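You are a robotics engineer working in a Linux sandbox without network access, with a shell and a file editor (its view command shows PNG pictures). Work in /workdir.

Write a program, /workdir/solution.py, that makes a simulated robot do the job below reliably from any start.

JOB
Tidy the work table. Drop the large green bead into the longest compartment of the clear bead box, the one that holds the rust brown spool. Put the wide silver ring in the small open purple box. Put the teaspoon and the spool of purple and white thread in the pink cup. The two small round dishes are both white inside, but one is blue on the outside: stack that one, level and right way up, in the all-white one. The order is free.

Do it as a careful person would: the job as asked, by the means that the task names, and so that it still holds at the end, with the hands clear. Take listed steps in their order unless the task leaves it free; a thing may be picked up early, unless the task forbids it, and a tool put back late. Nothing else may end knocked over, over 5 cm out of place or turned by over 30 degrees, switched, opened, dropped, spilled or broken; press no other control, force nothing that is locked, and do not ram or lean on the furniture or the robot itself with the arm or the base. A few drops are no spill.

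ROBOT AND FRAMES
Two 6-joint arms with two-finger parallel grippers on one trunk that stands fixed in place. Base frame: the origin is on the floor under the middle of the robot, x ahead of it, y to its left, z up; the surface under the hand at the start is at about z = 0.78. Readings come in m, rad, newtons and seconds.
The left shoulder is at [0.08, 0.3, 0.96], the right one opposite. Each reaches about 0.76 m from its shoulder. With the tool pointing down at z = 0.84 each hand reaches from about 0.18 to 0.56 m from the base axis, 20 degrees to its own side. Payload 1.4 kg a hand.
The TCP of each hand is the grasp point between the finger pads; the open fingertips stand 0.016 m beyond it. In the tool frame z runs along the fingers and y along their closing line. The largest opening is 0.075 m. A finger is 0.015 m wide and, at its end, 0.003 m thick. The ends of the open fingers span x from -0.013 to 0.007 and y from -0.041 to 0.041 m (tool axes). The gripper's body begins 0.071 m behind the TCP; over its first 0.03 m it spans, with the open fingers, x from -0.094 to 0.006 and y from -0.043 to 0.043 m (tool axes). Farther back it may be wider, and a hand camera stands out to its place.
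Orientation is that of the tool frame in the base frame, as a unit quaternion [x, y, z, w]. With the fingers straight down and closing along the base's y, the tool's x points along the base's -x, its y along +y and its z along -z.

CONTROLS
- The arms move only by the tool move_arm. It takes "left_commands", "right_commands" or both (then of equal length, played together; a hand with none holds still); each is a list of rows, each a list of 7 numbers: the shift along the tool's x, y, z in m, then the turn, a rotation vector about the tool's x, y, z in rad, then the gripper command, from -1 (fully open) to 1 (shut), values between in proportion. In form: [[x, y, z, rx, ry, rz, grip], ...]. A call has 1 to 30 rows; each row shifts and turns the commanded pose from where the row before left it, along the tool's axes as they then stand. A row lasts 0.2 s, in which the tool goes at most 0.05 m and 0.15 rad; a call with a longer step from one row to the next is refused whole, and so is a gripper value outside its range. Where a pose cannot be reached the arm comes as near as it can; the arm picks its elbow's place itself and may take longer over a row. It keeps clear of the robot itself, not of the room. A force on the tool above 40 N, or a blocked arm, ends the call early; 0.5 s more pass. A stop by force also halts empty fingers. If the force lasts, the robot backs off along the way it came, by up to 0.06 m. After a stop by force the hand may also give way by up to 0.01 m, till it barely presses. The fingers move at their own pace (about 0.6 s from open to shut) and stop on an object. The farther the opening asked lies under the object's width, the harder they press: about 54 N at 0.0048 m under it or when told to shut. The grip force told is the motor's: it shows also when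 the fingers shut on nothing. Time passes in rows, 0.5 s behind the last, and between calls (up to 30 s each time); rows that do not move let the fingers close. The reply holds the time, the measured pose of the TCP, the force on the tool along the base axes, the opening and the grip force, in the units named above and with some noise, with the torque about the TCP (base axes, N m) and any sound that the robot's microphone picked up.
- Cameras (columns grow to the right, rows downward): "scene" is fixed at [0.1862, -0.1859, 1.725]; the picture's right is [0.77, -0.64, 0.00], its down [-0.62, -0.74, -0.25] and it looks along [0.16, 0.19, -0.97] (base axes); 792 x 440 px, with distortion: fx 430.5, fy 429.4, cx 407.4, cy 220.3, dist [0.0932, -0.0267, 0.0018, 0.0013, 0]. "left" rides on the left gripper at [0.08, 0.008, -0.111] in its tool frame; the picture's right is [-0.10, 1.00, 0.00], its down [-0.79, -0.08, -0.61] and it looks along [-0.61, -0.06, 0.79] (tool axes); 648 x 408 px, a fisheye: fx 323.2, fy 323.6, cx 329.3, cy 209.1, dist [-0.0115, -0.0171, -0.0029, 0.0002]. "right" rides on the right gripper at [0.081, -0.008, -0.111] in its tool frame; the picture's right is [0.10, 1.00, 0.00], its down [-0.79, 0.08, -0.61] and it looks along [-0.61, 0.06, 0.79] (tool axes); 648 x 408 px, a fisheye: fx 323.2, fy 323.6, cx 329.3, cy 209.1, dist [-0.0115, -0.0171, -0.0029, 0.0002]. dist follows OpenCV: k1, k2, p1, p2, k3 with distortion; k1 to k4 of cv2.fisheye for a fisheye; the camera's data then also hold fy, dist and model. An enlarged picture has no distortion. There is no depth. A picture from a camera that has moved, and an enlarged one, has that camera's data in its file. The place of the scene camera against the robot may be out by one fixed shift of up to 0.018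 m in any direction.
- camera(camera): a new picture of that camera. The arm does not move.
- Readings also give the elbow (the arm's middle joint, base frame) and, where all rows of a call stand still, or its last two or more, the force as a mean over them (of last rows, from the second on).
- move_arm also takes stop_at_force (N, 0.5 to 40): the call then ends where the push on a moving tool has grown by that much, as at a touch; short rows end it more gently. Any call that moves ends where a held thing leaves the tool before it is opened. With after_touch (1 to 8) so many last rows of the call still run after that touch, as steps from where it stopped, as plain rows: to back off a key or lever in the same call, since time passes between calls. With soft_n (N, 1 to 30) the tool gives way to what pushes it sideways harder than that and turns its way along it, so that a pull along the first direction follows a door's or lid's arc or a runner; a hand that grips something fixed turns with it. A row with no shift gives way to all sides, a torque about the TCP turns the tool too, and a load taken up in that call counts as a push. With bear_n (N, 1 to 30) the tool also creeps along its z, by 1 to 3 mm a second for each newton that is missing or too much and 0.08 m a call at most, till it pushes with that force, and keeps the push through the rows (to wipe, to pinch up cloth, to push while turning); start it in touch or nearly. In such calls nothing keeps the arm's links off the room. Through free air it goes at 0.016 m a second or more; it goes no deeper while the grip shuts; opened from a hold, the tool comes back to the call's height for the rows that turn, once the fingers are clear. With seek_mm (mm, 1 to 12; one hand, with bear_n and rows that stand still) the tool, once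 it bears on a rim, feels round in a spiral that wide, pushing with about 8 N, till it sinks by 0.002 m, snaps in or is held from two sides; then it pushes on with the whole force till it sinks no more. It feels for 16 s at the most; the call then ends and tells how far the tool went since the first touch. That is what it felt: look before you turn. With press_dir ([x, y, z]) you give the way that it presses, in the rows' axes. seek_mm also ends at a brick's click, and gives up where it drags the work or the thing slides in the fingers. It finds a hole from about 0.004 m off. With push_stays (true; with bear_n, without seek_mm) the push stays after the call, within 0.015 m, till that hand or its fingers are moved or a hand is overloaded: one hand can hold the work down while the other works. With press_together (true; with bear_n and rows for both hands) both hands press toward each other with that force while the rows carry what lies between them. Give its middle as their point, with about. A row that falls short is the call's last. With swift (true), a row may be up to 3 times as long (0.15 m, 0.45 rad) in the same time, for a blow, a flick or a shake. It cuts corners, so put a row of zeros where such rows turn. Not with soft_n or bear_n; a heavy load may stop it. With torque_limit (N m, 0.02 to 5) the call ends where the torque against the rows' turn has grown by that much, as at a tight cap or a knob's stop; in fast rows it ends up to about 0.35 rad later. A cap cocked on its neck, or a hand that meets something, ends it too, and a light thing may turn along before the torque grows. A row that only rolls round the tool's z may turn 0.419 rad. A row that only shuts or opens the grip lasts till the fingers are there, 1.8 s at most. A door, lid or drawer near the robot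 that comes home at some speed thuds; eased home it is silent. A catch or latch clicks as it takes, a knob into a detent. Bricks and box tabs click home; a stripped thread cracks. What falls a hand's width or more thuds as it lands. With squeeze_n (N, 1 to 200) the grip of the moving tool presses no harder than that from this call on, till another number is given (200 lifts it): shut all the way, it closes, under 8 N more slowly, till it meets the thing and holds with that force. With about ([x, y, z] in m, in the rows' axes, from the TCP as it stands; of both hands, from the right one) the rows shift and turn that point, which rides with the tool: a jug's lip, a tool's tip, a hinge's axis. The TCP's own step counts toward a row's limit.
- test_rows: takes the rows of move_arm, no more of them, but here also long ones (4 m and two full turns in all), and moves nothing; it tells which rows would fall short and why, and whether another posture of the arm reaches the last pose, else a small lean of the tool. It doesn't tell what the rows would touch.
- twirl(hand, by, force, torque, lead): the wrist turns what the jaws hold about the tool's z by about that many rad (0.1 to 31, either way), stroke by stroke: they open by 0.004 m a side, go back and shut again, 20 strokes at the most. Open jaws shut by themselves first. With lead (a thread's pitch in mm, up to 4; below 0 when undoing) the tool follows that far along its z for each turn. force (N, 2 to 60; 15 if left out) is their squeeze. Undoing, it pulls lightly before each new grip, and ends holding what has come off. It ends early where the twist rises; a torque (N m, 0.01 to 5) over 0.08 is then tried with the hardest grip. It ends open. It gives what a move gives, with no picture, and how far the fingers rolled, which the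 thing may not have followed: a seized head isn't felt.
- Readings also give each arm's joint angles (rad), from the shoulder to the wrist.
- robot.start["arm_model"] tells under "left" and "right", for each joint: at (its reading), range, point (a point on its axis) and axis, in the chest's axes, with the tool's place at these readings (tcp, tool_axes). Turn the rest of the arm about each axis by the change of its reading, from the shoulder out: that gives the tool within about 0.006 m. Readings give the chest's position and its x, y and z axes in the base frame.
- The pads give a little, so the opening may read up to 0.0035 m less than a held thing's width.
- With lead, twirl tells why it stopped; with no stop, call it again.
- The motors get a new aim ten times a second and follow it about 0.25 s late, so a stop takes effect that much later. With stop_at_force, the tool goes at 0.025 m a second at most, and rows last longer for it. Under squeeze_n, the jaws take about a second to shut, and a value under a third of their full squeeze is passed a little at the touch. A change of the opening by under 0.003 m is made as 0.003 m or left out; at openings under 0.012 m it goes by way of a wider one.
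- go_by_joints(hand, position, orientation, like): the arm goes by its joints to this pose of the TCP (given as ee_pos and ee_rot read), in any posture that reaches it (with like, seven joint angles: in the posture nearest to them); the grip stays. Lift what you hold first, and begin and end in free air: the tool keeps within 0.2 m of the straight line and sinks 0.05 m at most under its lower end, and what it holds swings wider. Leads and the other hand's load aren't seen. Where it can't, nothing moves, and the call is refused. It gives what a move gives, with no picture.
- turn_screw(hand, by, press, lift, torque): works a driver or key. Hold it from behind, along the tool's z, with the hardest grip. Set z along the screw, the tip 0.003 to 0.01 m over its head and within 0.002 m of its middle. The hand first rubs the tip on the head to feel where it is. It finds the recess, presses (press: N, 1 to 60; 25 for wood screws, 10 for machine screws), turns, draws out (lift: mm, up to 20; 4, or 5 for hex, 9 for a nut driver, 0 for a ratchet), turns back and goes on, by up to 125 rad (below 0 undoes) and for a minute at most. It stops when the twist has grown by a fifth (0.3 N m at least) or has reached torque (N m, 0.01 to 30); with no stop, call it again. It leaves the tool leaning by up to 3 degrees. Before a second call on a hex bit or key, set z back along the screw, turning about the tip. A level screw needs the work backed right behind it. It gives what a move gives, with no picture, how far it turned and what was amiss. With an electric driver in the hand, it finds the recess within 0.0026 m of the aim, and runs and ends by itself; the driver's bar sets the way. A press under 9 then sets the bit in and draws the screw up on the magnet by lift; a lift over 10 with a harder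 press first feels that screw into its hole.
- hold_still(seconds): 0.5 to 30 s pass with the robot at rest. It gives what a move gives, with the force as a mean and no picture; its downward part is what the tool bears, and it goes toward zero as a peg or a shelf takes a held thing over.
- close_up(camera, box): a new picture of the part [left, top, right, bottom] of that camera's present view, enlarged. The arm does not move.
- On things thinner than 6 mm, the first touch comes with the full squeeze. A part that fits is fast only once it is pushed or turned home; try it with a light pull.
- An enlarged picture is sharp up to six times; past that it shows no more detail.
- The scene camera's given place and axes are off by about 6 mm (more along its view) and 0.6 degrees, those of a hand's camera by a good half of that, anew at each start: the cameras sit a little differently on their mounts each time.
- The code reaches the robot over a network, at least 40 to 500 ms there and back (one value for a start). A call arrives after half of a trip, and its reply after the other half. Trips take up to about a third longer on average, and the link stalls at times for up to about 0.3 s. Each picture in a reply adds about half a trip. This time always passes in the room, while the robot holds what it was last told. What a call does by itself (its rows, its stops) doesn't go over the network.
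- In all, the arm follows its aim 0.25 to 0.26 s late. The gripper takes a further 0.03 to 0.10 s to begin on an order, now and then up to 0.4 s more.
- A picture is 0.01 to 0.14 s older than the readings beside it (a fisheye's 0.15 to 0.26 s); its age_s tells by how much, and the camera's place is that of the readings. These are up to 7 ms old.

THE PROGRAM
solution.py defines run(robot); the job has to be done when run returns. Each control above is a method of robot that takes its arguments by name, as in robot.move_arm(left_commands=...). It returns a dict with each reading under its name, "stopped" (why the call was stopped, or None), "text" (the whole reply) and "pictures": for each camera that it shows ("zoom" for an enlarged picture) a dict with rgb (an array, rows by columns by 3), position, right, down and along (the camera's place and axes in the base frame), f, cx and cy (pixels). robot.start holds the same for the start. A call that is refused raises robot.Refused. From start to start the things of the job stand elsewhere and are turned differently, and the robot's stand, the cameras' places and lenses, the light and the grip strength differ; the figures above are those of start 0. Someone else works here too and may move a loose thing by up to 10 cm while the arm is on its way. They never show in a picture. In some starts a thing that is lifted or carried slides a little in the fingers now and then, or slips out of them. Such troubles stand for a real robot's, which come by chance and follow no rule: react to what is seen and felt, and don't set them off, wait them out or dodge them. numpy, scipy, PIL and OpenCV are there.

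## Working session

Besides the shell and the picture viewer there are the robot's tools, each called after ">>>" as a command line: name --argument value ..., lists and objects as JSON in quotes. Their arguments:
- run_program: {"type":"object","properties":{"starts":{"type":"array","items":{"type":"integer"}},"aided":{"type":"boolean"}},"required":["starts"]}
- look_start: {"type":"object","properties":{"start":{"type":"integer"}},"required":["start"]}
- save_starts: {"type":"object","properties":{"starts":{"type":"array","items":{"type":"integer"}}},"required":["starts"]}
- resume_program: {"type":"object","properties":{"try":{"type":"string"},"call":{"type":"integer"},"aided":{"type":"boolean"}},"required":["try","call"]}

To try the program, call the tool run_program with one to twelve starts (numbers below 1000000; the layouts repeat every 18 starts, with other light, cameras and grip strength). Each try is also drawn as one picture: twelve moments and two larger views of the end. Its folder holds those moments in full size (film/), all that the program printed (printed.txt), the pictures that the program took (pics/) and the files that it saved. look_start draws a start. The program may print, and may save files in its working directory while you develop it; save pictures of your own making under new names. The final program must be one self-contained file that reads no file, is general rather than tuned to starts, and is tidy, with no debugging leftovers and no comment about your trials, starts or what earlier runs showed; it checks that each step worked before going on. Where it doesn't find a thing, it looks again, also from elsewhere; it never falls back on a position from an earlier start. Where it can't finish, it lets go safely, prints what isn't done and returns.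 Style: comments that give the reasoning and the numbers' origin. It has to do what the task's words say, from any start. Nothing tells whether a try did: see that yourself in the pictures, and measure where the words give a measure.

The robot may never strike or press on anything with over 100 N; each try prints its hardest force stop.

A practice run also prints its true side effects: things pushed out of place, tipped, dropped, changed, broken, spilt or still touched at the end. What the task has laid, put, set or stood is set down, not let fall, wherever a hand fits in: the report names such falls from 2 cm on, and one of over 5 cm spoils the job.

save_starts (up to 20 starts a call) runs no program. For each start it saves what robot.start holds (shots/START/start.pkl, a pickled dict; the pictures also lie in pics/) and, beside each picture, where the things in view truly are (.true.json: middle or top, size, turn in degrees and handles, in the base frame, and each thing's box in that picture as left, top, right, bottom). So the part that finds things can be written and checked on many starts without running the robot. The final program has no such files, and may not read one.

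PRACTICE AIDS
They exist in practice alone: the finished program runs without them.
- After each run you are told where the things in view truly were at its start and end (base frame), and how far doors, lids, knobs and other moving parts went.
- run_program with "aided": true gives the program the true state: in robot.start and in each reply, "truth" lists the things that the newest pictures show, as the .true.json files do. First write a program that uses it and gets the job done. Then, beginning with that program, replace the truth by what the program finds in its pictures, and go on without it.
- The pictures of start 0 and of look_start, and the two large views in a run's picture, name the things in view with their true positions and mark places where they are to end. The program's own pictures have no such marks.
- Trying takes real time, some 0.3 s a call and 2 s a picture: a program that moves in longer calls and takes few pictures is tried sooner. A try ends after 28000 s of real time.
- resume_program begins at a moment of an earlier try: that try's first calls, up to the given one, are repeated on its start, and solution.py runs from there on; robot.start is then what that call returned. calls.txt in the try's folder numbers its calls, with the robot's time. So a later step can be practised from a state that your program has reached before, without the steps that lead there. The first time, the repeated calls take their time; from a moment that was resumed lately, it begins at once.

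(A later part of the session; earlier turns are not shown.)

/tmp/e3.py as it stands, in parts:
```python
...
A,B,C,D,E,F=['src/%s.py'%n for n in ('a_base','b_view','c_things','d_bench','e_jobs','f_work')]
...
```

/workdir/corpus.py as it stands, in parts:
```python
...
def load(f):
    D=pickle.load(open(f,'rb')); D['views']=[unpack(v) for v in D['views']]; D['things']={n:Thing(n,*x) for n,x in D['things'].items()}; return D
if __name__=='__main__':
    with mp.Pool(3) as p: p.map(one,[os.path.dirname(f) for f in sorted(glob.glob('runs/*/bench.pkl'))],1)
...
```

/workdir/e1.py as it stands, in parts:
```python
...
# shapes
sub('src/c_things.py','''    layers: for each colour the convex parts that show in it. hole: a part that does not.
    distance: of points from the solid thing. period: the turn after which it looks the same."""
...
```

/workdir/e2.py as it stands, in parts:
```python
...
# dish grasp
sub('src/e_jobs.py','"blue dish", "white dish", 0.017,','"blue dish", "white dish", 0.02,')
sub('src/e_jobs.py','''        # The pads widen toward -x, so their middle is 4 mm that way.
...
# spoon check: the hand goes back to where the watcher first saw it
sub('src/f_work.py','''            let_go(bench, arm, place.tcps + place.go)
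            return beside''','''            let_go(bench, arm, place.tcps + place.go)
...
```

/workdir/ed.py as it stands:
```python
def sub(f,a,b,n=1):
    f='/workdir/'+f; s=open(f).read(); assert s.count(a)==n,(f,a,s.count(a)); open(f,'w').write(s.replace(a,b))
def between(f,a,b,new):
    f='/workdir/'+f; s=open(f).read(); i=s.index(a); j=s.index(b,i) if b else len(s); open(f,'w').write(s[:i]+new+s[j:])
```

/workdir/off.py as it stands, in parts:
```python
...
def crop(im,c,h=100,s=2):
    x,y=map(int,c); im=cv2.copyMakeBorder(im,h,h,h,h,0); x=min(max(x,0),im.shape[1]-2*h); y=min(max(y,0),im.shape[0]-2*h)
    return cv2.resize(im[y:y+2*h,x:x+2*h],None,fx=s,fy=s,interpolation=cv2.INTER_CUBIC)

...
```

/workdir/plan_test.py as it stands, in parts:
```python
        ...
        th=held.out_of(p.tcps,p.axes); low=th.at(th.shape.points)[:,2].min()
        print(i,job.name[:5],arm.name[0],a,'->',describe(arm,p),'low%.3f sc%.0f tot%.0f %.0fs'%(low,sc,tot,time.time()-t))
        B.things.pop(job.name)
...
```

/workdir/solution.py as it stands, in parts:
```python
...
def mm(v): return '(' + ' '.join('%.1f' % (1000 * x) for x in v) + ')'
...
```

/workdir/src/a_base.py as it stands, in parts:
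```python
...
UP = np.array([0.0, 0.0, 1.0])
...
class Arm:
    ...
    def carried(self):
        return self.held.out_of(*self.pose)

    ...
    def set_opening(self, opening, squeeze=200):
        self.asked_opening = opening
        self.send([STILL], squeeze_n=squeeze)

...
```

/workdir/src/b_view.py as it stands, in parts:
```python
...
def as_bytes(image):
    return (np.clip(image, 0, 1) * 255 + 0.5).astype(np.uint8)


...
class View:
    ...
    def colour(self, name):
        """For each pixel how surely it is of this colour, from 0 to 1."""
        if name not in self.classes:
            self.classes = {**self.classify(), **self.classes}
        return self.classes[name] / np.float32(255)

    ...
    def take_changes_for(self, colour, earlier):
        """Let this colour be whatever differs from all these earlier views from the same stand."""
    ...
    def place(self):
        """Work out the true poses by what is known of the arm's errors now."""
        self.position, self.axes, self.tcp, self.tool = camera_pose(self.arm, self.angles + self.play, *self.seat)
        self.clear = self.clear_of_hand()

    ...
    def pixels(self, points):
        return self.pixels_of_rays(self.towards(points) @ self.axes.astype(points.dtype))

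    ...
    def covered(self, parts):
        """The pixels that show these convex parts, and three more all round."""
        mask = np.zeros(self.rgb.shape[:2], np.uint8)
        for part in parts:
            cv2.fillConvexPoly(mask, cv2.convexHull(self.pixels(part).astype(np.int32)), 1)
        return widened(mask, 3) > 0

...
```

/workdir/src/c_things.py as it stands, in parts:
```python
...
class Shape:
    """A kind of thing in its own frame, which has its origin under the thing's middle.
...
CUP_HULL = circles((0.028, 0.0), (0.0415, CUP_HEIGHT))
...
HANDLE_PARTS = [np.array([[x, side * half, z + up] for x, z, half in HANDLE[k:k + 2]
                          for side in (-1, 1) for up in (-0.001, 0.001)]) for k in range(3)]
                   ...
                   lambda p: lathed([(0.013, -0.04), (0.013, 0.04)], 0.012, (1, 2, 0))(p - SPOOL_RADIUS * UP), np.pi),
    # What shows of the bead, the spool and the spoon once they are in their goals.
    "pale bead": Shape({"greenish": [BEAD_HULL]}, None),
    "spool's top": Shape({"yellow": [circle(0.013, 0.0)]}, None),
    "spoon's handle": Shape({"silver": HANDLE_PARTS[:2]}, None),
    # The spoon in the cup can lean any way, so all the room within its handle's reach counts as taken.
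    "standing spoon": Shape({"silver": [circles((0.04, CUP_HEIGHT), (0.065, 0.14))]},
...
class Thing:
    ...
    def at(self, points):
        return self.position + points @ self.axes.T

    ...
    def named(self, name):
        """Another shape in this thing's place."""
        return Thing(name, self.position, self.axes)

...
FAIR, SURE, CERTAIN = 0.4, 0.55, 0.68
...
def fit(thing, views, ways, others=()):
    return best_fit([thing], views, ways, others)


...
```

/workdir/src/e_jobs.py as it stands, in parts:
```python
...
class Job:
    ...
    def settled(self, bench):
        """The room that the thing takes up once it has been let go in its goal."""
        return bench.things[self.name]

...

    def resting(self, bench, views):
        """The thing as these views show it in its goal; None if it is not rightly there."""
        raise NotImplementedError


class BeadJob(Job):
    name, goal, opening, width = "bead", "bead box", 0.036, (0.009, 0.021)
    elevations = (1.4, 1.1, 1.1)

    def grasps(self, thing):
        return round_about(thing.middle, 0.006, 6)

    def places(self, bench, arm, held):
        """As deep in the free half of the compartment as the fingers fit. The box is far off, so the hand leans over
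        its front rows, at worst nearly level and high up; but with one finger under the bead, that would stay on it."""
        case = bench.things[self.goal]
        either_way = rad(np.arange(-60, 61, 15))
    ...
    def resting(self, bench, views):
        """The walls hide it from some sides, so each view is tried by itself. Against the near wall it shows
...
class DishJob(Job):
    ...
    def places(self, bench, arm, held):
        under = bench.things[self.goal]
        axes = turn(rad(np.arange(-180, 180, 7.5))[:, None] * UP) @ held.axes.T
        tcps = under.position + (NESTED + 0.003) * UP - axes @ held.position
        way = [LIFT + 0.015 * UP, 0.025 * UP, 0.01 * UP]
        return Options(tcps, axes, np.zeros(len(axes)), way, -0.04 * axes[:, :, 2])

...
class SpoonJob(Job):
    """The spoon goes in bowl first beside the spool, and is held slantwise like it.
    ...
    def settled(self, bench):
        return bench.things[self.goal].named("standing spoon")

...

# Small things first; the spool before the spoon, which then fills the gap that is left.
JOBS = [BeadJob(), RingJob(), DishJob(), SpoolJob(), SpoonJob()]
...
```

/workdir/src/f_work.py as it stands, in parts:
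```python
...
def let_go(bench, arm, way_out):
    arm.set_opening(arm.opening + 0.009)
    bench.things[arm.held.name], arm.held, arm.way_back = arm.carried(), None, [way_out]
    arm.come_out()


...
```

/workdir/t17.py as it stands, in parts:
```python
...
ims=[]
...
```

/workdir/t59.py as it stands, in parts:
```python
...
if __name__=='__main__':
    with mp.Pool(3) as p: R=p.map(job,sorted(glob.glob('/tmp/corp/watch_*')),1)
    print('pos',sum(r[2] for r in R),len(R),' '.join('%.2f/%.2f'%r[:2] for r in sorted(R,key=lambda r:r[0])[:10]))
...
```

View /tmp/s1.png

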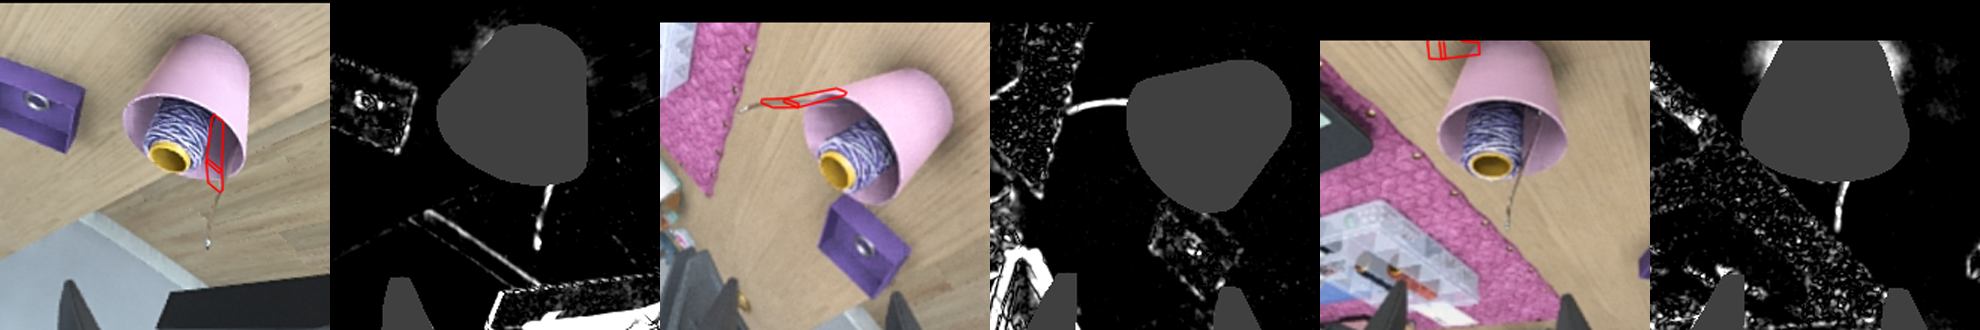

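```bash
cd /workdir; python3 - <<'EOF'
from ed import *
between('src/e_jobs.py','''    def resting(self, bench, views):
        """By the part of its handle''','# Small things first','''    def resting(self, bench, views):
        """By its handle: a streak of change, at least 15 mm long, that runs out from the outline of cup and spool.
        If the spoon has jogged the cup, that is a change too, both where it stood and where it stands."""
        spoon, spool = self.settled(bench), bench.things["spool"]
        cups = [place.at(CUP_HULL * [1.1, 1.1, 1]) for place in (bench.things[self.name], spoon)]
        for view in views:
            away = distance_transform_edt(~view.covered([*cups, spool.at(spool.shape.points)]))
            changed = (view.colour("silver") > 0.5) & view.clear & view.covered([spoon.at(spoon.shape.points)])
            streaks = cv2.connectedComponents((changed & (away > 0)).astype(np.uint8))[1]
            length = away[np.isin(streaks, streaks[away < 3]) & (streaks > 0)].max(initial=0)
            if length / view.focal[0] * np.linalg.norm(spoon.middle - view.position) > 0.015:
                return spoon
        return None


''')
sub('src/c_things.py','''    "spoon's handle": Shape({"silver": HANDLE_PARTS[:2]}, None),
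''','')
sub('src/c_things.py',"# What shows of the bead, the spool and the spoon once they are in their goals.","# What shows of the bead and the spool once they are in their goals.")
sub('src/e_jobs.py',"way, -0.04 * axes[:, :, 2])","way, -0.06 * axes[:, :, 2])")
sub('src/f_work.py','''    arm.set_opening(arm.opening + 0.009)
    bench.things[arm.held.name], arm.held, arm.way_back = arm.carried(), None, [way_out]
''','''    thing = arm.carried()       # freed of its load the hand springs up by some millimetres
    arm.set_opening(arm.opening + 0.009)
    bench.things[thing.name], arm.held, arm.way_back = thing, None, [way_out]
''')
EOF
cat > t63.py <<'EOF'
from corpus import *
def job(f):
    D=load(f); T=D['things']; cup=T['cup']; v=D['views'][2]; v.colour('wood'); spool=T['spool']
    n=fit(cup,[v],cup.level_ways); n=n if n.contrast>FAIR else cup; spoon=n.named('standing spoon')
    v.take_changes_for('silver',D['views'][:2])
    away=distance_transform_edt(~v.covered([cup.at(CUP_HULL*[1.1,1.1,1]),n.at(CUP_HULL*[1.1,1.1,1]),spool.at(spool.shape.points)]))*np.linalg.norm(spoon.middle-v.position)/v.focal[0]
    cone=v.covered([spoon.at(spoon.shape.points)])
    ch=(v.colour('silver')>float(sys.argv[1]))&v.clear&cone&(away>0)
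    S=cv2.connectedComponents(ch.astype(np.uint8))[1]
    Ls=sorted([(away[S==k].max()*1000,k) for k in np.unique(S[(away<.0025)&(S>0)])],reverse=True)+[(0,-1)]*2
    im=cv2.cvtColor(as_bytes(v.colour('silver')*v.clear*(away>0)*(.5+.5*cone)+.2*cone),cv2.COLOR_GRAY2BGR); im[S==Ls[0][1]]=0,255,0; im[S==Ls[1][1]]=0,0,255
    c=v.pixels(cup.position+.1*UP); im=np.hstack([crop(bgr(v),c,110,.6),crop(im,c,110,.6)]); cv2.putText(im,'%.0f %.0f'%(Ls[0][0],Ls[1][0]),(134,12),0,.4,(0,255,255),1)
    return Ls[0][0],Ls[1][0],im
if __name__=='__main__':
    with mp.Pool(3) as p: R=p.map(job,sorted(glob.glob('/tmp/corp/watch_*')),1)
    R.sort(key=lambda r:r[0]); print('first',[round(r[0]) for r in R]); ims=[r[2] for r in R[:12]]
    R.sort(key=lambda r:-r[1]); print('second',[round(r[1]) for r in R]); ims+=[r[2] for r in R[:18]]
    cv2.imwrite('/tmp/s1.png',np.vstack([np.hstack(ims[k:k+6]) for k in range(0,len(ims),6)]))
EOF
python3 t63.py .5; python3 t63.py .9;  python3 t63.py .7
```

```text
first [13, 26, 26, 27, 28, 29, 30, 30, 30, 31, 31, 31, 32, 32, 33, 33, 34, 34, 34, 34, 35, 35, 35, 36, 36, 37, 37, 37, 37, 38, 38, 38, 38, 39, 41, 41, 42, 42, 42, 43, 43, 43, 43, 43, 44, 44, 44, 44, 45, 45, 45, 46, 46, 47, 48, 50, 50, 50, 50, 51, 51, 52, 57]
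second [47, 37, 34, 17, 16, 16, 13, 12, 12, 9, 7, 6, 6, 6, 5, 5, 5, 4, 4, 3, 3, 3, 3, 3, 3, 3, 3, 3, 3, 3, 3, 3, 2, 2, 2, 2, 2, 1, 1, 1, 1, 1, 1, 1, 1, 0, 0, 0, 0, 0, 0, 0, 0, 0, 0, 0, 0, 0, 0, 0, 0, 0, 0]
first [7, 10, 16, 25, 26, 26, 27, 27, 27, 27, 28, 29, 29, 29, 29, 30, 30, 31, 32, 32, 33, 33, 34, 34, 34, 34, 35, 35, 36, 37, 37, 37, 37, 38, 38, 40, 41, 41, 41, 41, 42, 42, 42, 43, 43, 43, 43, 44, 44, 44, 44, 44, 44, 44, 46, 46, 46, 47, 49, 49, 50, 50, 51]
second [11, 11, 7, 7, 4, 4, 4, 4, 3, 3, 3, 2, 2, 2, 2, 2, 1, 1, 1, 1, 1, 1, 1, 1, 1, 0, 0, 0, 0, 0, 0, 0, 0, 0, 0, 0, 0, 0, 0, 0, 0, 0, 0, 0, 0, 0, 0, 0, 0, 0, 0, 0, 0, 0, 0, 0, 0, 0, 0, 0, 0, 0, 0]
first [12, 13, 16, 25, 26, 26, 27, 27, 28, 28, 29, 30, 30, 31, 31, 32, 33, 33, 33, 34, 34, 34, 34, 34, 35, 35, 36, 36, 37, 37, 37, 37, 38, 38, 38, 41, 41, 41, 41, 42, 42, 42, 43, 43, 43, 43, 44, 44, 44, 44, 45, 45, 46, 46, 47, 47, 47, 47, 49, 50, 50, 50, 51]
second [12, 12, 8, 7, 7, 5, 5, 5, 5, 4, 4, 4, 3, 3, 3, 3, 3, 3, 2, 2, 2, 2, 2, 2, 2, 1, 1, 1, 1, 1, 1, 1, 1, 1, 0, 0, 0, 0, 0, 0, 0, 0, 0, 0, 0, 0, 0, 0, 0, 0, 0, 0, 0, 0, 0, 0, 0, 0, 0, 0, 0, 0, 0]
```

View /tmp/s1.png

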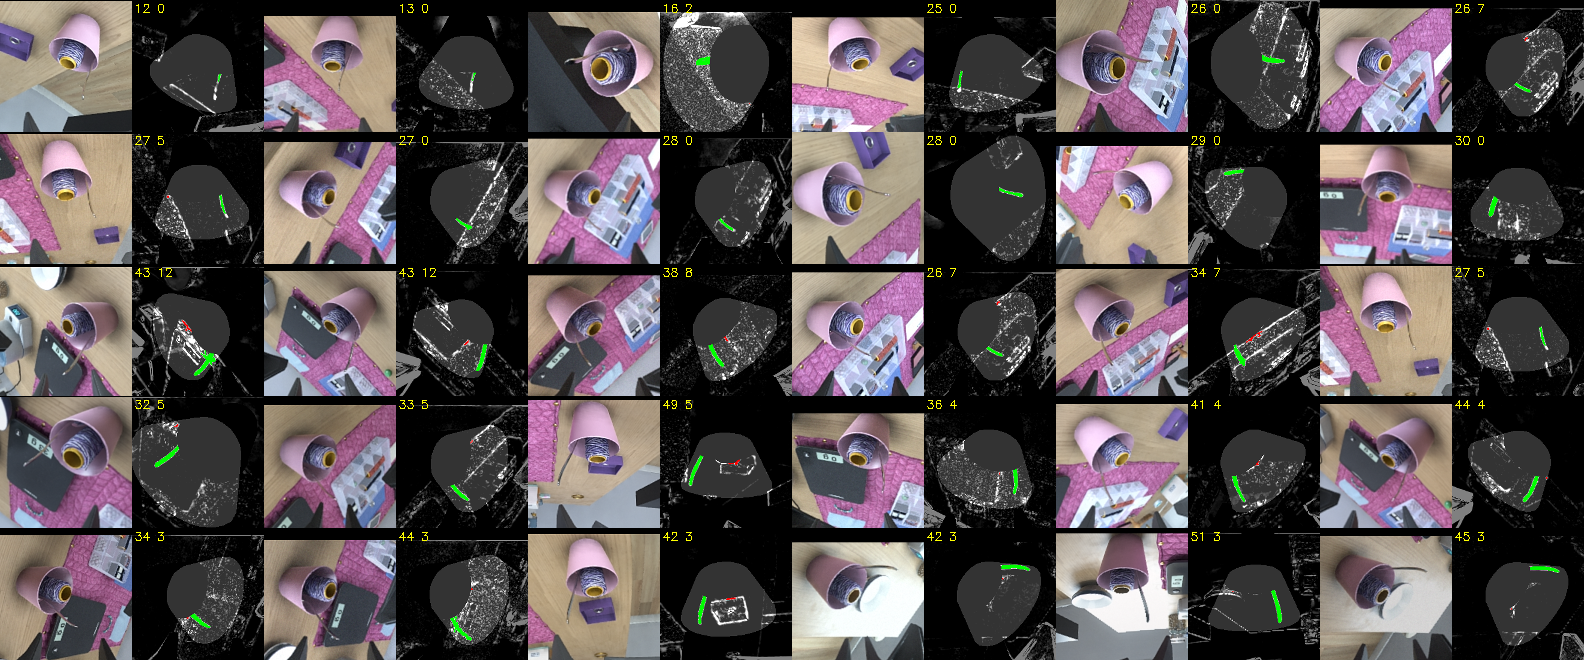

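```bash
cd /workdir; python3 - <<'EOF'
from ed import *
between('src/e_jobs.py','''        """By its handle: a streak''','        spoon, spool = self.settled','''        """By its handle: a streak of change that runs out from the outline of cup and spool, mostly by 25 to 50 mm.
        If the spoon has jogged the cup, that is a change too, both where it stood and where it stands."""
''')
sub('src/e_jobs.py','(view.colour("silver") > 0.5)','(view.colour("silver") > 0.7)')
sub('src/e_jobs.py','view.position) > 0.015:\n                return spoon','view.position) > 0.01:\n                return spoon')
EOF
python3 - <<'EOF'
from corpus import *
class Bn: pass
ok=0;n=0
for f in sorted(glob.glob('/tmp/corp/watch_*')):
    D=load(f); B=Bn(); B.things=T=D['things']; cup=T['cup']; v=D['views'][2]; v.colour('wood')
    T['spoon']=cup.named('standing spoon'); c=fit(cup,[v],cup.level_ways); T['cup']=c if c.contrast>FAIR else cup
    v.take_changes_for('silver',D['views'][:2]); ok+=SpoonJob().resting(B,[v]) is not None; n+=1
print(ok,n)
EOF
./build.sh; python3 unused.py; awk 'length>120' solution.py; diff clean_037.py solution.py; cp solution.py clean_043.py; cp -r src src_bak_043
```

```text
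63 63
2200 solution.py
def run 2183
arg grasps thing 1576
arg places bench 1579
arg places arm 1579
arg places held 1579
arg least_score bench 1582
arg in_hand bench 1586
arg in_hand arm 1586
arg in_hand view 1586
arg in_hand beside 1586
arg resting bench 1601
arg resting views 1601
arg places arm 1613
arg places arm 1652
arg places arm 1684
arg in_hand bench 1691
arg in_hand beside 1691
arg places arm 1744
arg in_hand view 1826
longest 120 0
440c440,442
<                      spool=share.pop("thread") + share["yellow"])       # its core is yellow
---
>                      spool=share.pop("thread") + share["yellow"],       # its core is yellow
>                      # Through a frosted wall the bead is a mere 0.04 to 0.1 greener than grey.
>                      greenish=((TINTS["grey"][0] - tint).min(2) - 0.01) / 0.04)
446,452c448,456
<         """Let this colour be whatever differs from all these earlier views from the same stand.
<         Shadows change the light alone, and over wide patches."""
<         tint, light = self.tint_and_light()
<         change = np.min([np.hypot(np.linalg.norm(tint - old_tint, axis=2) / 0.12,
<                                   above_surround(light - old_light, self.clear) / 0.2)
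<                          for old_tint, old_light in map(View.tint_and_light, earlier)], 0)
<         self.classes[colour] = as_bytes(change - 0.15)
---
>         """Let this colour be whatever differs from all these earlier views from the same stand."""
>         def change(old):    # a resting hand creeps by a pixel or two; shadows change the light alone, over wide patches
>             warp = cv2.estimateAffine2D(old.pixels(ahead), self.pixels(ahead))[0]
>             old_tint, old_light = (cv2.warpAffine(image, warp, light.shape[::-1]) for image in old.tint_and_light())
>             return np.hypot(np.linalg.norm(tint - old_tint, axis=2) / 0.09,
>                             above_surround(light - old_light, self.clear) / 0.15)
> 
>         (tint, light), ahead = self.tint_and_light(), self.position + circle(0.15, 0.3) @ self.axes.T
>         self.classes[colour] = as_bytes(np.min([change(old) for old in earlier], 0) - 0.15)
780a785
> BEAD_HULL = circles((0.0055, 0.0), (0.0085, 0.004), (0.0085, 0.010), (0.0055, 0.014))
796,797c801
<     "bead": Shape({"green": [circles((0.0055, 0.0), (0.0085, 0.004), (0.0085, 0.010), (0.0055, 0.014))]},
<                   lathed([(0.0, 0.007), (0.002, 0.007)], 0.014)),
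---
>     "bead": Shape({"green": [BEAD_HULL]}, lathed([(0.0, 0.007), (0.002, 0.007)], 0.014)),
810c814,815
<     # What shows of the spool and the spoon once they stand in the cup.
---
>     # What shows of the bead and the spool once they are in their goals.
>     "pale bead": Shape({"greenish": [BEAD_HULL]}, None),
812c817,819
<     "spoon's handle": Shape({"silver": HANDLE_PARTS[:2]}, None),
---
>     # The spoon in the cup can lean any way, so all the room within its handle's reach counts as taken.
>     "standing spoon": Shape({"silver": [circles((0.04, CUP_HEIGHT), (0.065, 0.14))]},
>                             lathed([(0.01, 0.08), (0.035, 0.11), (0.0, 0.11)], 0.06)),
1394c1401
<         if np.linalg.norm(tcp - view.position) < 0.4 and view.sees(tcp[None, None]):
---
>         if np.linalg.norm(tcp - view.position) < 0.4 and unit(tcp - view.position) @ view.axes[:, 2] > 0.5:
1582a1590,1593
>     def settled(self, bench):
>         """The room that the thing takes up once it has been let go in its goal."""
>         return bench.things[self.name]
> 
1620,1621c1631,1632
<         """The frosted walls hide it from some sides, so each view is tried by itself. From the steepest view in reach
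<         only a fifth of it shows if it lies against the near wall, but nothing else in there is green."""
---
>         """The walls hide it from some sides, so each view is tried by itself. Against the near wall it shows
>         only through that, with a contrast of 0.2 to 0.3; but nothing else in there is green."""
1627c1638
<             for thing in candidates(self.name, [view], low, high, lambda points: floor[2], [], 0.12):
---
>             for thing in candidates("pale bead", [view], low, high, lambda points: floor[2], [], 0.15):
1629,1630c1640,1641
<                 if abs(y - CELL_Y) < CELL_HALF - 0.003 and abs(x) < CASE_HALF[0]:
<                     return thing
---
>                 if abs(y - CELL_Y) < CELL_HALF - 0.005 and abs(x) < CASE_HALF[0]:
>                     return thing.named(self.name)
1678c1689
<         return Options(tcps, axes, np.zeros(len(axes)), way, -0.04 * axes[:, :, 2])
---
>         return Options(tcps, axes, np.zeros(len(axes)), way, -0.06 * axes[:, :, 2])
1776c1787
<     elevations = (0.8, 0.8, 1.2)
---
>     elevations = ()     # upright it mirrors all round it; only the watching hand, to which it is a change, can tell it
1783,1784c1794,1796
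<         # The fingertips just touch the table; when the hand leans, the lower one does.
<         higher = self.opening / 2 * np.abs(np.sin(aside)) - 0.001
---
>         # The handle is thin and low, so the fingertips are aimed 2 mm into the table, by which the arm may be out;
>         # when the hand leans, the lower one is.
>         higher = self.opening / 2 * np.abs(np.sin(aside)) - 0.002
1820a1833,1835
>     def settled(self, bench):
>         return bench.things[self.goal].named("standing spoon")
> 
1822,1830c1837,1848
<         cup, guesses = bench.things[self.goal], []
<         leanings = grid(rad(np.arange(-180, 180, 7.5)), rad(np.arange(0, 41, 4)), [-0.018, 0.0, 0.018])
<         for heading, lean, back in zip(*leanings):
<             axes = turn(heading * UP) @ turn([0, np.pi / 2 + lean, 0])
<             tip = cup.at((CUP_FLOOR + 0.003) * UP) + back * level(heading)
<             guesses.append(Thing("spoon's handle", tip - axes @ self.POINT, axes))
<         handle = best_fit(guesses, views, ANY_WAY[:5], bench.besides(self.name))
<         spoon = handle.named(self.name)
<         return spoon if handle.contrast > 0.3 and -0.01 < room_in_cup(cup, spoon.at(self.POINT)[None]) < 0.04 else None
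---
>         """By its handle: a streak of change that runs out from the outline of cup and spool, mostly by 25 to 50 mm.
>         If the spoon has jogged the cup, that is a change too, both where it stood and where it stands."""
>         spoon, spool = self.settled(bench), bench.things["spool"]
>         cups = [place.at(CUP_HULL * [1.1, 1.1, 1]) for place in (bench.things[self.name], spoon)]
>         for view in views:
>             away = distance_transform_edt(~view.covered([*cups, spool.at(spool.shape.points)]))
>             changed = (view.colour("silver") > 0.7) & view.clear & view.covered([spoon.at(spoon.shape.points)])
>             streaks = cv2.connectedComponents((changed & (away > 0)).astype(np.uint8))[1]
>             length = away[np.isin(streaks, streaks[away < 3]) & (streaks > 0)].max(initial=0)
>             if length / view.focal[0] * np.linalg.norm(spoon.middle - view.position) > 0.01:
>                 return spoon
>         return None
2068a2087
>             bench.things[job.name] = job.settled(bench)
2081a2101
>     thing = arm.carried()       # freed of its load the hand springs up by some millimetres
2083c2103
<     bench.things[arm.held.name], arm.held, arm.way_back = arm.carried(), None, [way_out]
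---
>     bench.things[thing.name], arm.held, arm.way_back = thing, None, [way_out]
2179c2199,2200
<             print(f"Not done: the {job.name} in the {job.goal}; {amiss.get(job, 'the work broke off')}.")
---
>             reason = amiss.get(job, "the work broke off")
>             print(f"Not done, or not seen to be: the {job.name} in the {job.goal}; {reason}.")
```

>>> run_program --starts '[414,415,416,417,418,419]'

```text
start 414: the program ran to its end; ended at 538 s after 282 calls; force stops 0; side effects: none; picture: runs/043_start414/film.png
truly, at the start (base frame, m): large green ceramic bead middle [0.419, 0.223, 0.787], turned -47.0 degrees; long cell of the bead box top [0.66, 0.15, 0.786], turned -90.0 degrees; wide silver ring middle [0.439, 0.352, 0.783], turned 33.0 degrees; flat bracelet box middle [0.338, 0.222, 0.793], turned -162.0 degrees; bead spoon middle [0.318, 0.094, 0.787], turned -19.0 degrees; weighing cup middle [0.462, -0.003, 0.818], turned -85.0 degrees; spool of purple and white waxed thread middle [0.334, -0.011, 0.799], turned 95.0 degrees; dish for finished pieces middle [0.658, -0.135, 0.814], turned -90.0 degrees; trinket dish middle [0.338, -0.169, 0.792], turned -166.0 degrees; start key of the ultrasonic cleaner middle [0.583, -0.34, 0.831], slid to -0.0 (shut 0.0, open 0.002); bead scale tare button middle [0.554, -0.19, 0.803], slid to -0.0 (shut 0.0, open 0.002); silver flower link middle [0.609, 0.249, 0.789], turned -114.0 degrees; silver flower link middle [0.608, 0.235, 0.787], turned -48.0 degrees; silver flower link middle [0.619, 0.245, 0.788], turned -70.0 degrees; silver flower link middle [0.622, 0.256, 0.788], turned -42.0 degrees; lid middle [0.565, -0.49, 0.874], turned -90.0 degrees
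truly, at the end (base frame, m): large green ceramic bead middle [0.669, 0.094, 0.793], turned 29.0 degrees; long cell of the bead box top [0.66, 0.15, 0.786], turned -90.0 degrees; wide silver ring middle [0.34, 0.224, 0.786], turned 162.0 degrees; flat bracelet box middle [0.338, 0.222, 0.793], turned -162.0 degrees; bead spoon middle [0.457, 0.021, 0.854], turned -102.0 degrees; weighing cup middle [0.462, -0.003, 0.818], turned -85.0 degrees; spool of purple and white waxed thread middle [0.465, -0.006, 0.829], turned -65.0 degrees; dish for finished pieces middle [0.339, -0.165, 0.803], turned -36.0 degrees; trinket dish middle [0.338, -0.169, 0.792], turned -167.0 degrees; brass bangle middle [0.38, 0.75, 0.784], turned -90.0 degrees; lid middle [0.565, -0.49, 0.874], turned -90.0 degrees; jar of wooden beads middle [0.565, -0.49, 0.829], turned -90.0 degrees; start key of the UV lamp middle [0.615, 0.575, 0.869], slid to -0.0 (shut 0.0, open 0.002); start key of the ultrasonic cleaner middle [0.583, -0.34, 0.831], slid to -0.0 (shut 0.0, open 0.002); tray of the UV lamp middle [0.615, 0.615, 0.802], slid to 0.0 (shut 0.0, open 0.092); mould of pink resin gel middle [0.555, 0.75, 0.788], turned -90.0 degrees
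truly, parts that move: start key of the ultrasonic cleaner slides from 0 (shut) to 2 (open) mm: -0 at the start, -0 to -0 on the way, -0 at the end; bead scale tare button slides from 0 (shut) to 2 (open) mm: -0 at the start, -0 to -0 on the way, -0 at the end; lid of the ultrasonic cleaner turns from 0 (shut) to 102 (open) degrees: -0 at the start, -0 to -0 on the way, -0 at the end; start key of the UV lamp slides from 0 (shut) to 2 (open) mm: -0 at the start, -0 to -0 on the way, -0 at the end; tray of the UV lamp slides from 0 (shut) to 92 (open) mm: 0 at the start, 0 to 0 on the way, 0 at the end
Setback with the spoon: the right arm was stopped: stopped in row 9 (right hand): the held thing left the tool; the commanded pose is now the measured one.
The bead is in the bead box.
The ring is in the purple box.
The blue dish is in the white dish.
The spool is in the cup.
The spoon is in the cup.

start 415: the program ran to its end; ended at 490 s after 253 calls; force stops 0; side effects: none; picture: runs/043_start415/film.png
truly, at the start (base frame, m): large green ceramic bead middle [0.443, 0.047, 0.787], turned -102.0 degrees; long cell of the bead box top [0.66, 0.1, 0.786], turned -90.0 degrees; wide silver ring middle [0.458, 0.284, 0.783], turned -92.0 degrees; flat bracelet box middle [0.374, 0.21, 0.793], turned -48.0 degrees; bead spoon middle [0.312, 0.058, 0.787], turned 5.0 degrees; weighing cup middle [0.436, -0.024, 0.818], turned 176.0 degrees; spool of purple and white waxed thread middle [0.333, -0.04, 0.799], turned 86.0 degrees; dish for finished pieces middle [0.658, -0.185, 0.814], turned -90.0 degrees; trinket dish middle [0.392, -0.229, 0.792], turned -148.0 degrees; bead scale tare button middle [0.554, -0.24, 0.803], slid to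 -0.0 (shut 0.0, open 0.002); start key of the ultrasonic cleaner middle [0.583, -0.39, 0.831], slid to -0.0 (shut 0.0, open 0.002); silver flower link middle [0.609, 0.199, 0.789], turned -114.0 degrees; silver flower link middle [0.622, 0.206, 0.788], turned -42.0 degrees; silver flower link middle [0.619, 0.195, 0.788], turned -70.0 degrees; ultrasonic cleaner middle [0.666, -0.39, 0.833], turned -90.0 degrees; bead scale middle [0.64, -0.185, 0.793], turned -90.0 degrees
truly, at the end (base frame, m): large green ceramic bead middle [0.668, 0.041, 0.793], turned -176.0 degrees; long cell of the bead box top [0.66, 0.1, 0.786], turned -90.0 degrees; wide silver ring middle [0.374, 0.211, 0.786], turned -46.0 degrees; flat bracelet box middle [0.374, 0.21, 0.793], turned -48.0 degrees; bead spoon middle [0.479, -0.113, 0.85], turned 150.0 degrees; weighing cup middle [0.446, -0.095, 0.818], turned 177.0 degrees; spool of purple and white waxed thread middle [0.441, -0.094, 0.829], turned 134.0 degrees; dish for finished pieces middle [0.392, -0.227, 0.803], turned -49.0 degrees; trinket dish middle [0.392, -0.229, 0.792], turned -148.0 degrees; lid middle [0.565, -0.54, 0.874], turned -90.0 degrees; lid middle [0.565, -0.635, 0.874], turned -90.0 degrees; jar of wooden beads middle [0.565, -0.54, 0.829], turned -90.0 degrees; jar of turquoise glass beads middle [0.565, -0.635, 0.829], turned -90.0 degrees; start key of the ultrasonic cleaner middle [0.583, -0.39, 0.831], slid to -0.0 (shut 0.0, open 0.002)
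truly, parts that move: bead scale tare button slides from 0 (shut) to 2 (open) mm: -0 at the start, -0 to -0 on the way, -0 at the end; start key of the ultrasonic cleaner slides from 0 (shut) to 2 (open) mm: -0 at the start, -0 to -0 on the way, -0 at the end; lid of the ultrasonic cleaner turns from 0 (shut) to 102 (open) degrees: -0 at the start, -0 to -0 on the way, -0 at the end; start key of the UV lamp slides from 0 (shut) to 2 (open) mm: -0 at the start, -0 to -0 on the way, -0 at the end; tray of the UV lamp slides from 0 (shut) to 92 (open) mm: 0 at the start, 0 to 0 on the way, 0 at the end
The bead is in the bead box.
The ring is in the purple box.
The blue dish is in the white dish.
The spool is in the cup.
The spoon is in the cup.

start 416: the program ran to its end; ended at 592 s after 340 calls; force stops 0; side effects: none; picture: runs/043_start416/film.png
truly, at the start (base frame, m): large green ceramic bead middle [0.487, 0.198, 0.787], turned 96.0 degrees; long cell of the bead box top [0.76, 0.1, 0.786], turned -90.0 degrees; wide silver ring middle [0.432, 0.172, 0.783], turned 0.0 degrees; flat bracelet box middle [0.435, 0.266, 0.793], turned 1.0 degrees; bead spoon middle [0.403, -0.077, 0.787], turned -110.0 degrees; weighing cup middle [0.569, 0.025, 0.818], turned 58.0 degrees; spool of purple and white waxed thread middle [0.521, -0.122, 0.799], turned 48.0 degrees; dish for finished pieces middle [0.758, -0.185, 0.814], turned -90.0 degrees; trinket dish middle [0.47, -0.299, 0.792], turned -92.0 degrees; bead scale tare button middle [0.654, -0.24, 0.803], slid to -0.0 (shut 0.0, open 0.002); start key of the ultrasonic cleaner middle [0.683, -0.39, 0.831], slid to -0.0 (shut 0.0, open 0.002); silver flower link middle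 [0.709, 0.199, 0.789], turned -114.0 degrees; silver flower link middle [0.711, 0.207, 0.787], turned -10.0 degrees; silver flower link middle [0.708, 0.185, 0.787], turned -48.0 degrees; silver flower link middle [0.722, 0.206, 0.788], turned -42.0 degrees; silver flower link middle [0.719, 0.195, 0.788], turned -70.0 degrees
truly, at the end (base frame, m): large green ceramic bead middle [0.751, 0.05, 0.793], turned -73.0 degrees; long cell of the bead box top [0.76, 0.1, 0.786], turned -90.0 degrees; wide silver ring middle [0.515, 0.313, 0.786], turned 180.0 degrees; flat bracelet box middle [0.516, 0.314, 0.793], turned -4.0 degrees; bead spoon middle [0.6, 0.009, 0.848], turned -169.0 degrees; weighing cup middle [0.569, 0.025, 0.818], turned 57.0 degrees; spool of purple and white waxed thread middle [0.565, 0.029, 0.829], turned 127.0 degrees; dish for finished pieces middle [0.474, -0.299, 0.803], turned -78.0 degrees; trinket dish middle [0.47, -0.299, 0.792], turned -92.0 degrees; brass bangle middle [0.48, 0.7, 0.784], turned -90.0 degrees; lid middle [0.665, -0.54, 0.874], turned -90.0 degrees; lid middle [0.665, -0.635, 0.874], turned -90.0 degrees; jar of wooden beads middle [0.665, -0.54, 0.829], turned -90.0 degrees
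truly, parts that move: bead scale tare button slides from 0 (shut) to 2 (open) mm: -0 at the start, -0 to -0 on the way, -0 at the end; start key of the ultrasonic cleaner slides from 0 (shut) to 2 (open) mm: -0 at the start, -0 to -0 on the way, -0 at the end; lid of the ultrasonic cleaner turns from 0 (shut) to 102 (open) degrees: -0 at the start, -0 to -0 on the way, -0 at the end; start key of the UV lamp slides from 0 (shut) to 2 (open) mm: -0 at the start, -0 to -0 on the way, -0 at the end
Setback with the spool: the spool cannot be put down as it is held.
Setback with the spoon: the left arm was stopped: stopped in row 8 (left hand): the held thing left the tool; the commanded pose is now the measured one.
The bead is in the bead box.
The ring is in the purple box.
The blue dish is in the white dish.
The spool is in the cup.
The spoon is in the cup.

start 417: the program ran to its end; ended at 487 s after 262 calls; force stops 0; side effects: none; picture: runs/043_start417/film.png
truly, at the start (base frame, m): large green ceramic bead middle [0.524, 0.173, 0.787], turned -119.0 degrees; long cell of the bead box top [0.71, 0.05, 0.786], turned -90.0 degrees; wide silver ring middle [0.464, 0.306, 0.783], turned -63.0 degrees; flat bracelet box middle [0.387, 0.19, 0.793], turned 83.0 degrees; bead spoon middle [0.396, 0.009, 0.787], turned -178.0 degrees; weighing cup middle [0.507, -0.092, 0.818], turned -94.0 degrees; spool of purple and white waxed thread middle [0.407, -0.144, 0.799], turned 104.0 degrees; dish for finished pieces middle [0.708, -0.235, 0.814], turned -90.0 degrees; trinket dish middle [0.448, -0.39, 0.792], turned 179.0 degrees; bead scale tare button middle [0.604, -0.29, 0.803], slid to -0.0 (shut 0.0, open 0.002); start key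 of the ultrasonic cleaner middle [0.633, -0.44, 0.831], slid to -0.0 (shut 0.0, open 0.002); bead scale middle [0.69, -0.235, 0.793], turned -90.0 degrees; silver flower link middle [0.659, 0.149, 0.789], turned -114.0 degrees; start key of the UV lamp middle [0.665, 0.475, 0.869], slid to -0.0 (shut 0.0, open 0.002); silver flower link middle [0.658, 0.135, 0.787], turned -48.0 degrees; silver flower link middle [0.672, 0.156, 0.788], turned -42.0 degrees
truly, at the end (base frame, m): large green ceramic bead middle [0.717, 0.009, 0.793], turned -77.0 degrees; long cell of the bead box top [0.71, 0.05, 0.786], turned -90.0 degrees; wide silver ring middle [0.388, 0.188, 0.786], turned 117.0 degrees; flat bracelet box middle [0.387, 0.19, 0.793], turned 83.0 degrees; bead spoon middle [0.5, -0.072, 0.853], turned 56.0 degrees; weighing cup middle [0.507, -0.089, 0.818], turned -94.0 degrees; spool of purple and white waxed thread middle [0.509, -0.094, 0.829], turned 111.0 degrees; dish for finished pieces middle [0.447, -0.394, 0.803], turned -173.0 degrees; trinket dish middle [0.448, -0.39, 0.792], turned 179.0 degrees; brass bangle middle [0.43, 0.65, 0.784], turned -90.0 degrees; lid middle [0.615, -0.59, 0.874], turned -90.0 degrees; jar of wooden beads middle [0.615, -0.59, 0.829], turned -90.0 degrees; lid middle [0.615, -0.685, 0.874], turned -90.0 degrees; start key of the ultrasonic cleaner middle [0.633, -0.44, 0.831], slid to -0.0 (shut 0.0, open 0.002); mould of pink resin gel middle [0.605, 0.65, 0.788], turned -90.0 degrees; jar of turquoise glass beads middle [0.615, -0.685, 0.829], turned -90.0 degrees
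truly, parts that move: bead scale tare button slides from 0 (shut) to 2 (open) mm: -0 at the start, -0 to -0 on the way, -0 at the end; start key of the ultrasonic cleaner slides from 0 (shut) to 2 (open) mm: -0 at the start, -0 to -0 on the way, -0 at the end; start key of the UV lamp slides from 0 (shut) to 2 (open) mm: -0 at the start, -0 to -0 on the way, -0 at the end; lid of the ultrasonic cleaner turns from 0 (shut) to 102 (open) degrees: -0 at the start, -0 to -0 on the way, -0 at the end; tray of the UV lamp slides from 0 (shut) to 92 (open) mm: 0 at the start, 0 to 0 on the way, 0 at the end
The bead is in the bead box.
The ring is in the purple box.
The blue dish is in the white dish.
The spool is in the cup.
The spoon is in the cup.

start 418: the program ran to its end; ended at 469 s after 287 calls; force stops 0; side effects: none; picture: runs/043_start418/film.png
truly, at the start (base frame, m): large green ceramic bead middle [0.376, 0.097, 0.787], turned 56.0 degrees; long cell of the bead box top [0.66, 0.1, 0.786], turned -90.0 degrees; wide silver ring middle [0.336, 0.225, 0.783], turned -59.0 degrees; flat bracelet box middle [0.419, 0.222, 0.793], turned -177.0 degrees; bead spoon middle [0.286, 0.058, 0.787], turned 58.0 degrees; weighing cup middle [0.449, -0.061, 0.818], turned -78.0 degrees; spool of purple and white waxed thread middle [0.296, -0.082, 0.799], turned -116.0 degrees; dish for finished pieces middle [0.658, -0.185, 0.814], turned -90.0 degrees; trinket dish middle [0.336, -0.27, 0.792], turned 107.0 degrees; bead scale tare button middle [0.554, -0.24, 0.803], slid to -0.0 (shut 0.0, open 0.002); start key of the ultrasonic cleaner middle [0.583, -0.39, 0.831], slid to -0.0 (shut 0.0, open 0.002); silver flower link middle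 [0.609, 0.199, 0.789], turned -114.0 degrees; silver flower link middle [0.608, 0.185, 0.787], turned -48.0 degrees; silver flower link middle [0.622, 0.206, 0.788], turned -42.0 degrees; ultrasonic cleaner middle [0.666, -0.39, 0.833], turned -90.0 degrees; bead scale middle [0.64, -0.185, 0.793], turned -90.0 degrees
truly, at the end (base frame, m): large green ceramic bead middle [0.663, 0.039, 0.793], turned -167.0 degrees; long cell of the bead box top [0.66, 0.1, 0.786], turned -90.0 degrees; wide silver ring middle [0.422, 0.22, 0.786], turned 125.0 degrees; flat bracelet box middle [0.419, 0.222, 0.793], turned -177.0 degrees; bead spoon middle [0.448, -0.034, 0.854], turned -87.0 degrees; weighing cup middle [0.449, -0.061, 0.818], turned -78.0 degrees; spool of purple and white waxed thread middle [0.45, -0.066, 0.829], turned -93.0 degrees; dish for finished pieces middle [0.338, -0.267, 0.803], turned -34.0 degrees; trinket dish middle [0.336, -0.27, 0.792], turned 108.0 degrees; brass bangle middle [0.38, 0.7, 0.784], turned -90.0 degrees; lid middle [0.565, -0.54, 0.874], turned -90.0 degrees; lid middle [0.565, -0.635, 0.874], turned -90.0 degrees; jar of wooden beads middle [0.565, -0.54, 0.829], turned -90.0 degrees; jar of turquoise glass beads middle [0.565, -0.635, 0.829], turned -90.0 degrees; start key of the UV lamp middle [0.615, 0.525, 0.869], slid to -0.0 (shut 0.0, open 0.002); start key of the ultrasonic cleaner middle [0.583, -0.39, 0.831], slid to -0.0 (shut 0.0, open 0.002)
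truly, parts that move: bead scale tare button slides from 0 (shut) to 2 (open) mm: -0 at the start, -0 to -0 on the way, -0 at the end; start key of the ultrasonic cleaner slides from 0 (shut) to 2 (open) mm: -0 at the start, -0 to -0 on the way, -0 at the end; lid of the ultrasonic cleaner turns from 0 (shut) to 102 (open) degrees: -0 at the start, -0 to -0 on the way, -0 at the end; start key of the UV lamp slides from 0 (shut) to 2 (open) mm: -0 at the start, -0 to -0 on the way, -0 at the end; tray of the UV lamp slides from 0 (shut) to 92 (open) mm: 0 at the start, 0 to 0 on the way, 0 at the end
Setback with the spool: the spool is not where it was.
The bead is in the bead box.
The ring is in the purple box.
The blue dish is in the white dish.
The spool is in the cup.
The spoon is in the cup.

start 419: the program ran to its end; ended at 419 s after 262 calls; force stops 0; side effects: none; picture: runs/043_start419/film.png
truly, at the start (base frame, m): large green ceramic bead middle [0.539, 0.157, 0.787], turned 3.0 degrees; long cell of the bead box top [0.71, 0.15, 0.786], turned -90.0 degrees; wide silver ring middle [0.537, 0.288, 0.783], turned 168.0 degrees; flat bracelet box middle [0.38, 0.332, 0.793], turned 102.0 degrees; bead spoon middle [0.393, 0.09, 0.787], turned -43.0 degrees; weighing cup middle [0.496, -0.07, 0.818], turned 136.0 degrees; spool of purple and white waxed thread middle [0.351, -0.159, 0.799], turned 84.0 degrees; dish for finished pieces middle [0.708, -0.135, 0.814], turned -90.0 degrees; trinket dish middle [0.526, -0.332, 0.792], turned -110.0 degrees; start key of the ultrasonic cleaner middle [0.633, -0.34, 0.831], slid to -0.0 (shut 0.0, open 0.002); bead scale tare button middle [0.604, -0.19, 0.803], slid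 to -0.0 (shut 0.0, open 0.002); silver flower link middle [0.659, 0.249, 0.789], turned -114.0 degrees; silver flower link middle [0.658, 0.235, 0.787], turned -48.0 degrees; lid middle [0.615, -0.49, 0.874], turned -90.0 degrees; jar of wooden beads middle [0.615, -0.49, 0.829], turned -90.0 degrees; silver flower link middle [0.672, 0.256, 0.788], turned -42.0 degrees
truly, at the end (base frame, m): large green ceramic bead middle [0.7, 0.085, 0.793], turned 117.0 degrees; long cell of the bead box top [0.71, 0.15, 0.786], turned -90.0 degrees; wide silver ring middle [0.38, 0.332, 0.786], turned 179.0 degrees; flat bracelet box middle [0.38, 0.332, 0.793], turned 101.0 degrees; bead spoon middle [0.49, -0.04, 0.853], turned -108.0 degrees; weighing cup middle [0.496, -0.069, 0.818], turned 135.0 degrees; spool of purple and white waxed thread middle [0.501, -0.07, 0.829], turned -93.0 degrees; dish for finished pieces middle [0.53, -0.334, 0.803], turned -126.0 degrees; trinket dish middle [0.526, -0.332, 0.792], turned -111.0 degrees; brass bangle middle [0.43, 0.75, 0.784], turned -90.0 degrees; lid middle [0.615, -0.49, 0.874], turned -90.0 degrees; lid middle [0.615, -0.585, 0.874], turned -90.0 degrees; jar of wooden beads middle [0.615, -0.49, 0.829], turned -90.0 degrees; jar of turquoise glass beads middle [0.615, -0.585, 0.829], turned -90.0 degrees; start key of the UV lamp middle [0.665, 0.575, 0.869], slid to -0.0 (shut 0.0, open 0.002); start key of the ultrasonic cleaner middle [0.633, -0.34, 0.831], slid to -0.0 (shut 0.0, open 0.002)
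truly, parts that move: start key of the ultrasonic cleaner slides from 0 (shut) to 2 (open) mm: -0 at the start, -0 to -0 on the way, -0 at the end; bead scale tare button slides from 0 (shut) to 2 (open) mm: -0 at the start, -0 to -0 on the way, -0 at the end; lid of the ultrasonic cleaner turns from 0 (shut) to 102 (open) degrees: -0 at the start, -0 to -0 on the way, -0 at the end; start key of the UV lamp slides from 0 (shut) to 2 (open) mm: -0 at the start, -0 to -0 on the way, -0 at the end
The bead is in the bead box.
The ring is in the purple box.
The blue dish is in the white dish.
The spool is in the cup.
The spoon is in the cup.
```

```bash
cd /workdir; ls runs/043_start414 | head; for s in 414 416; do echo == $s; grep -n -i -B7 -A2 "left the tool" runs/043_start$s/calls.txt | cut -c1-260; done; head -5 runs/043_start414/calls.txt | cut -c1-300
```

```text
calls.txt
film
film.png
pics
printed.txt
solution.py
== 414
== 416
1 1.7 s move_arm
2 3.5 s move_arm
3 4.8 s move_arm
4 5.1 s camera
5 8.9 s move_arm
```

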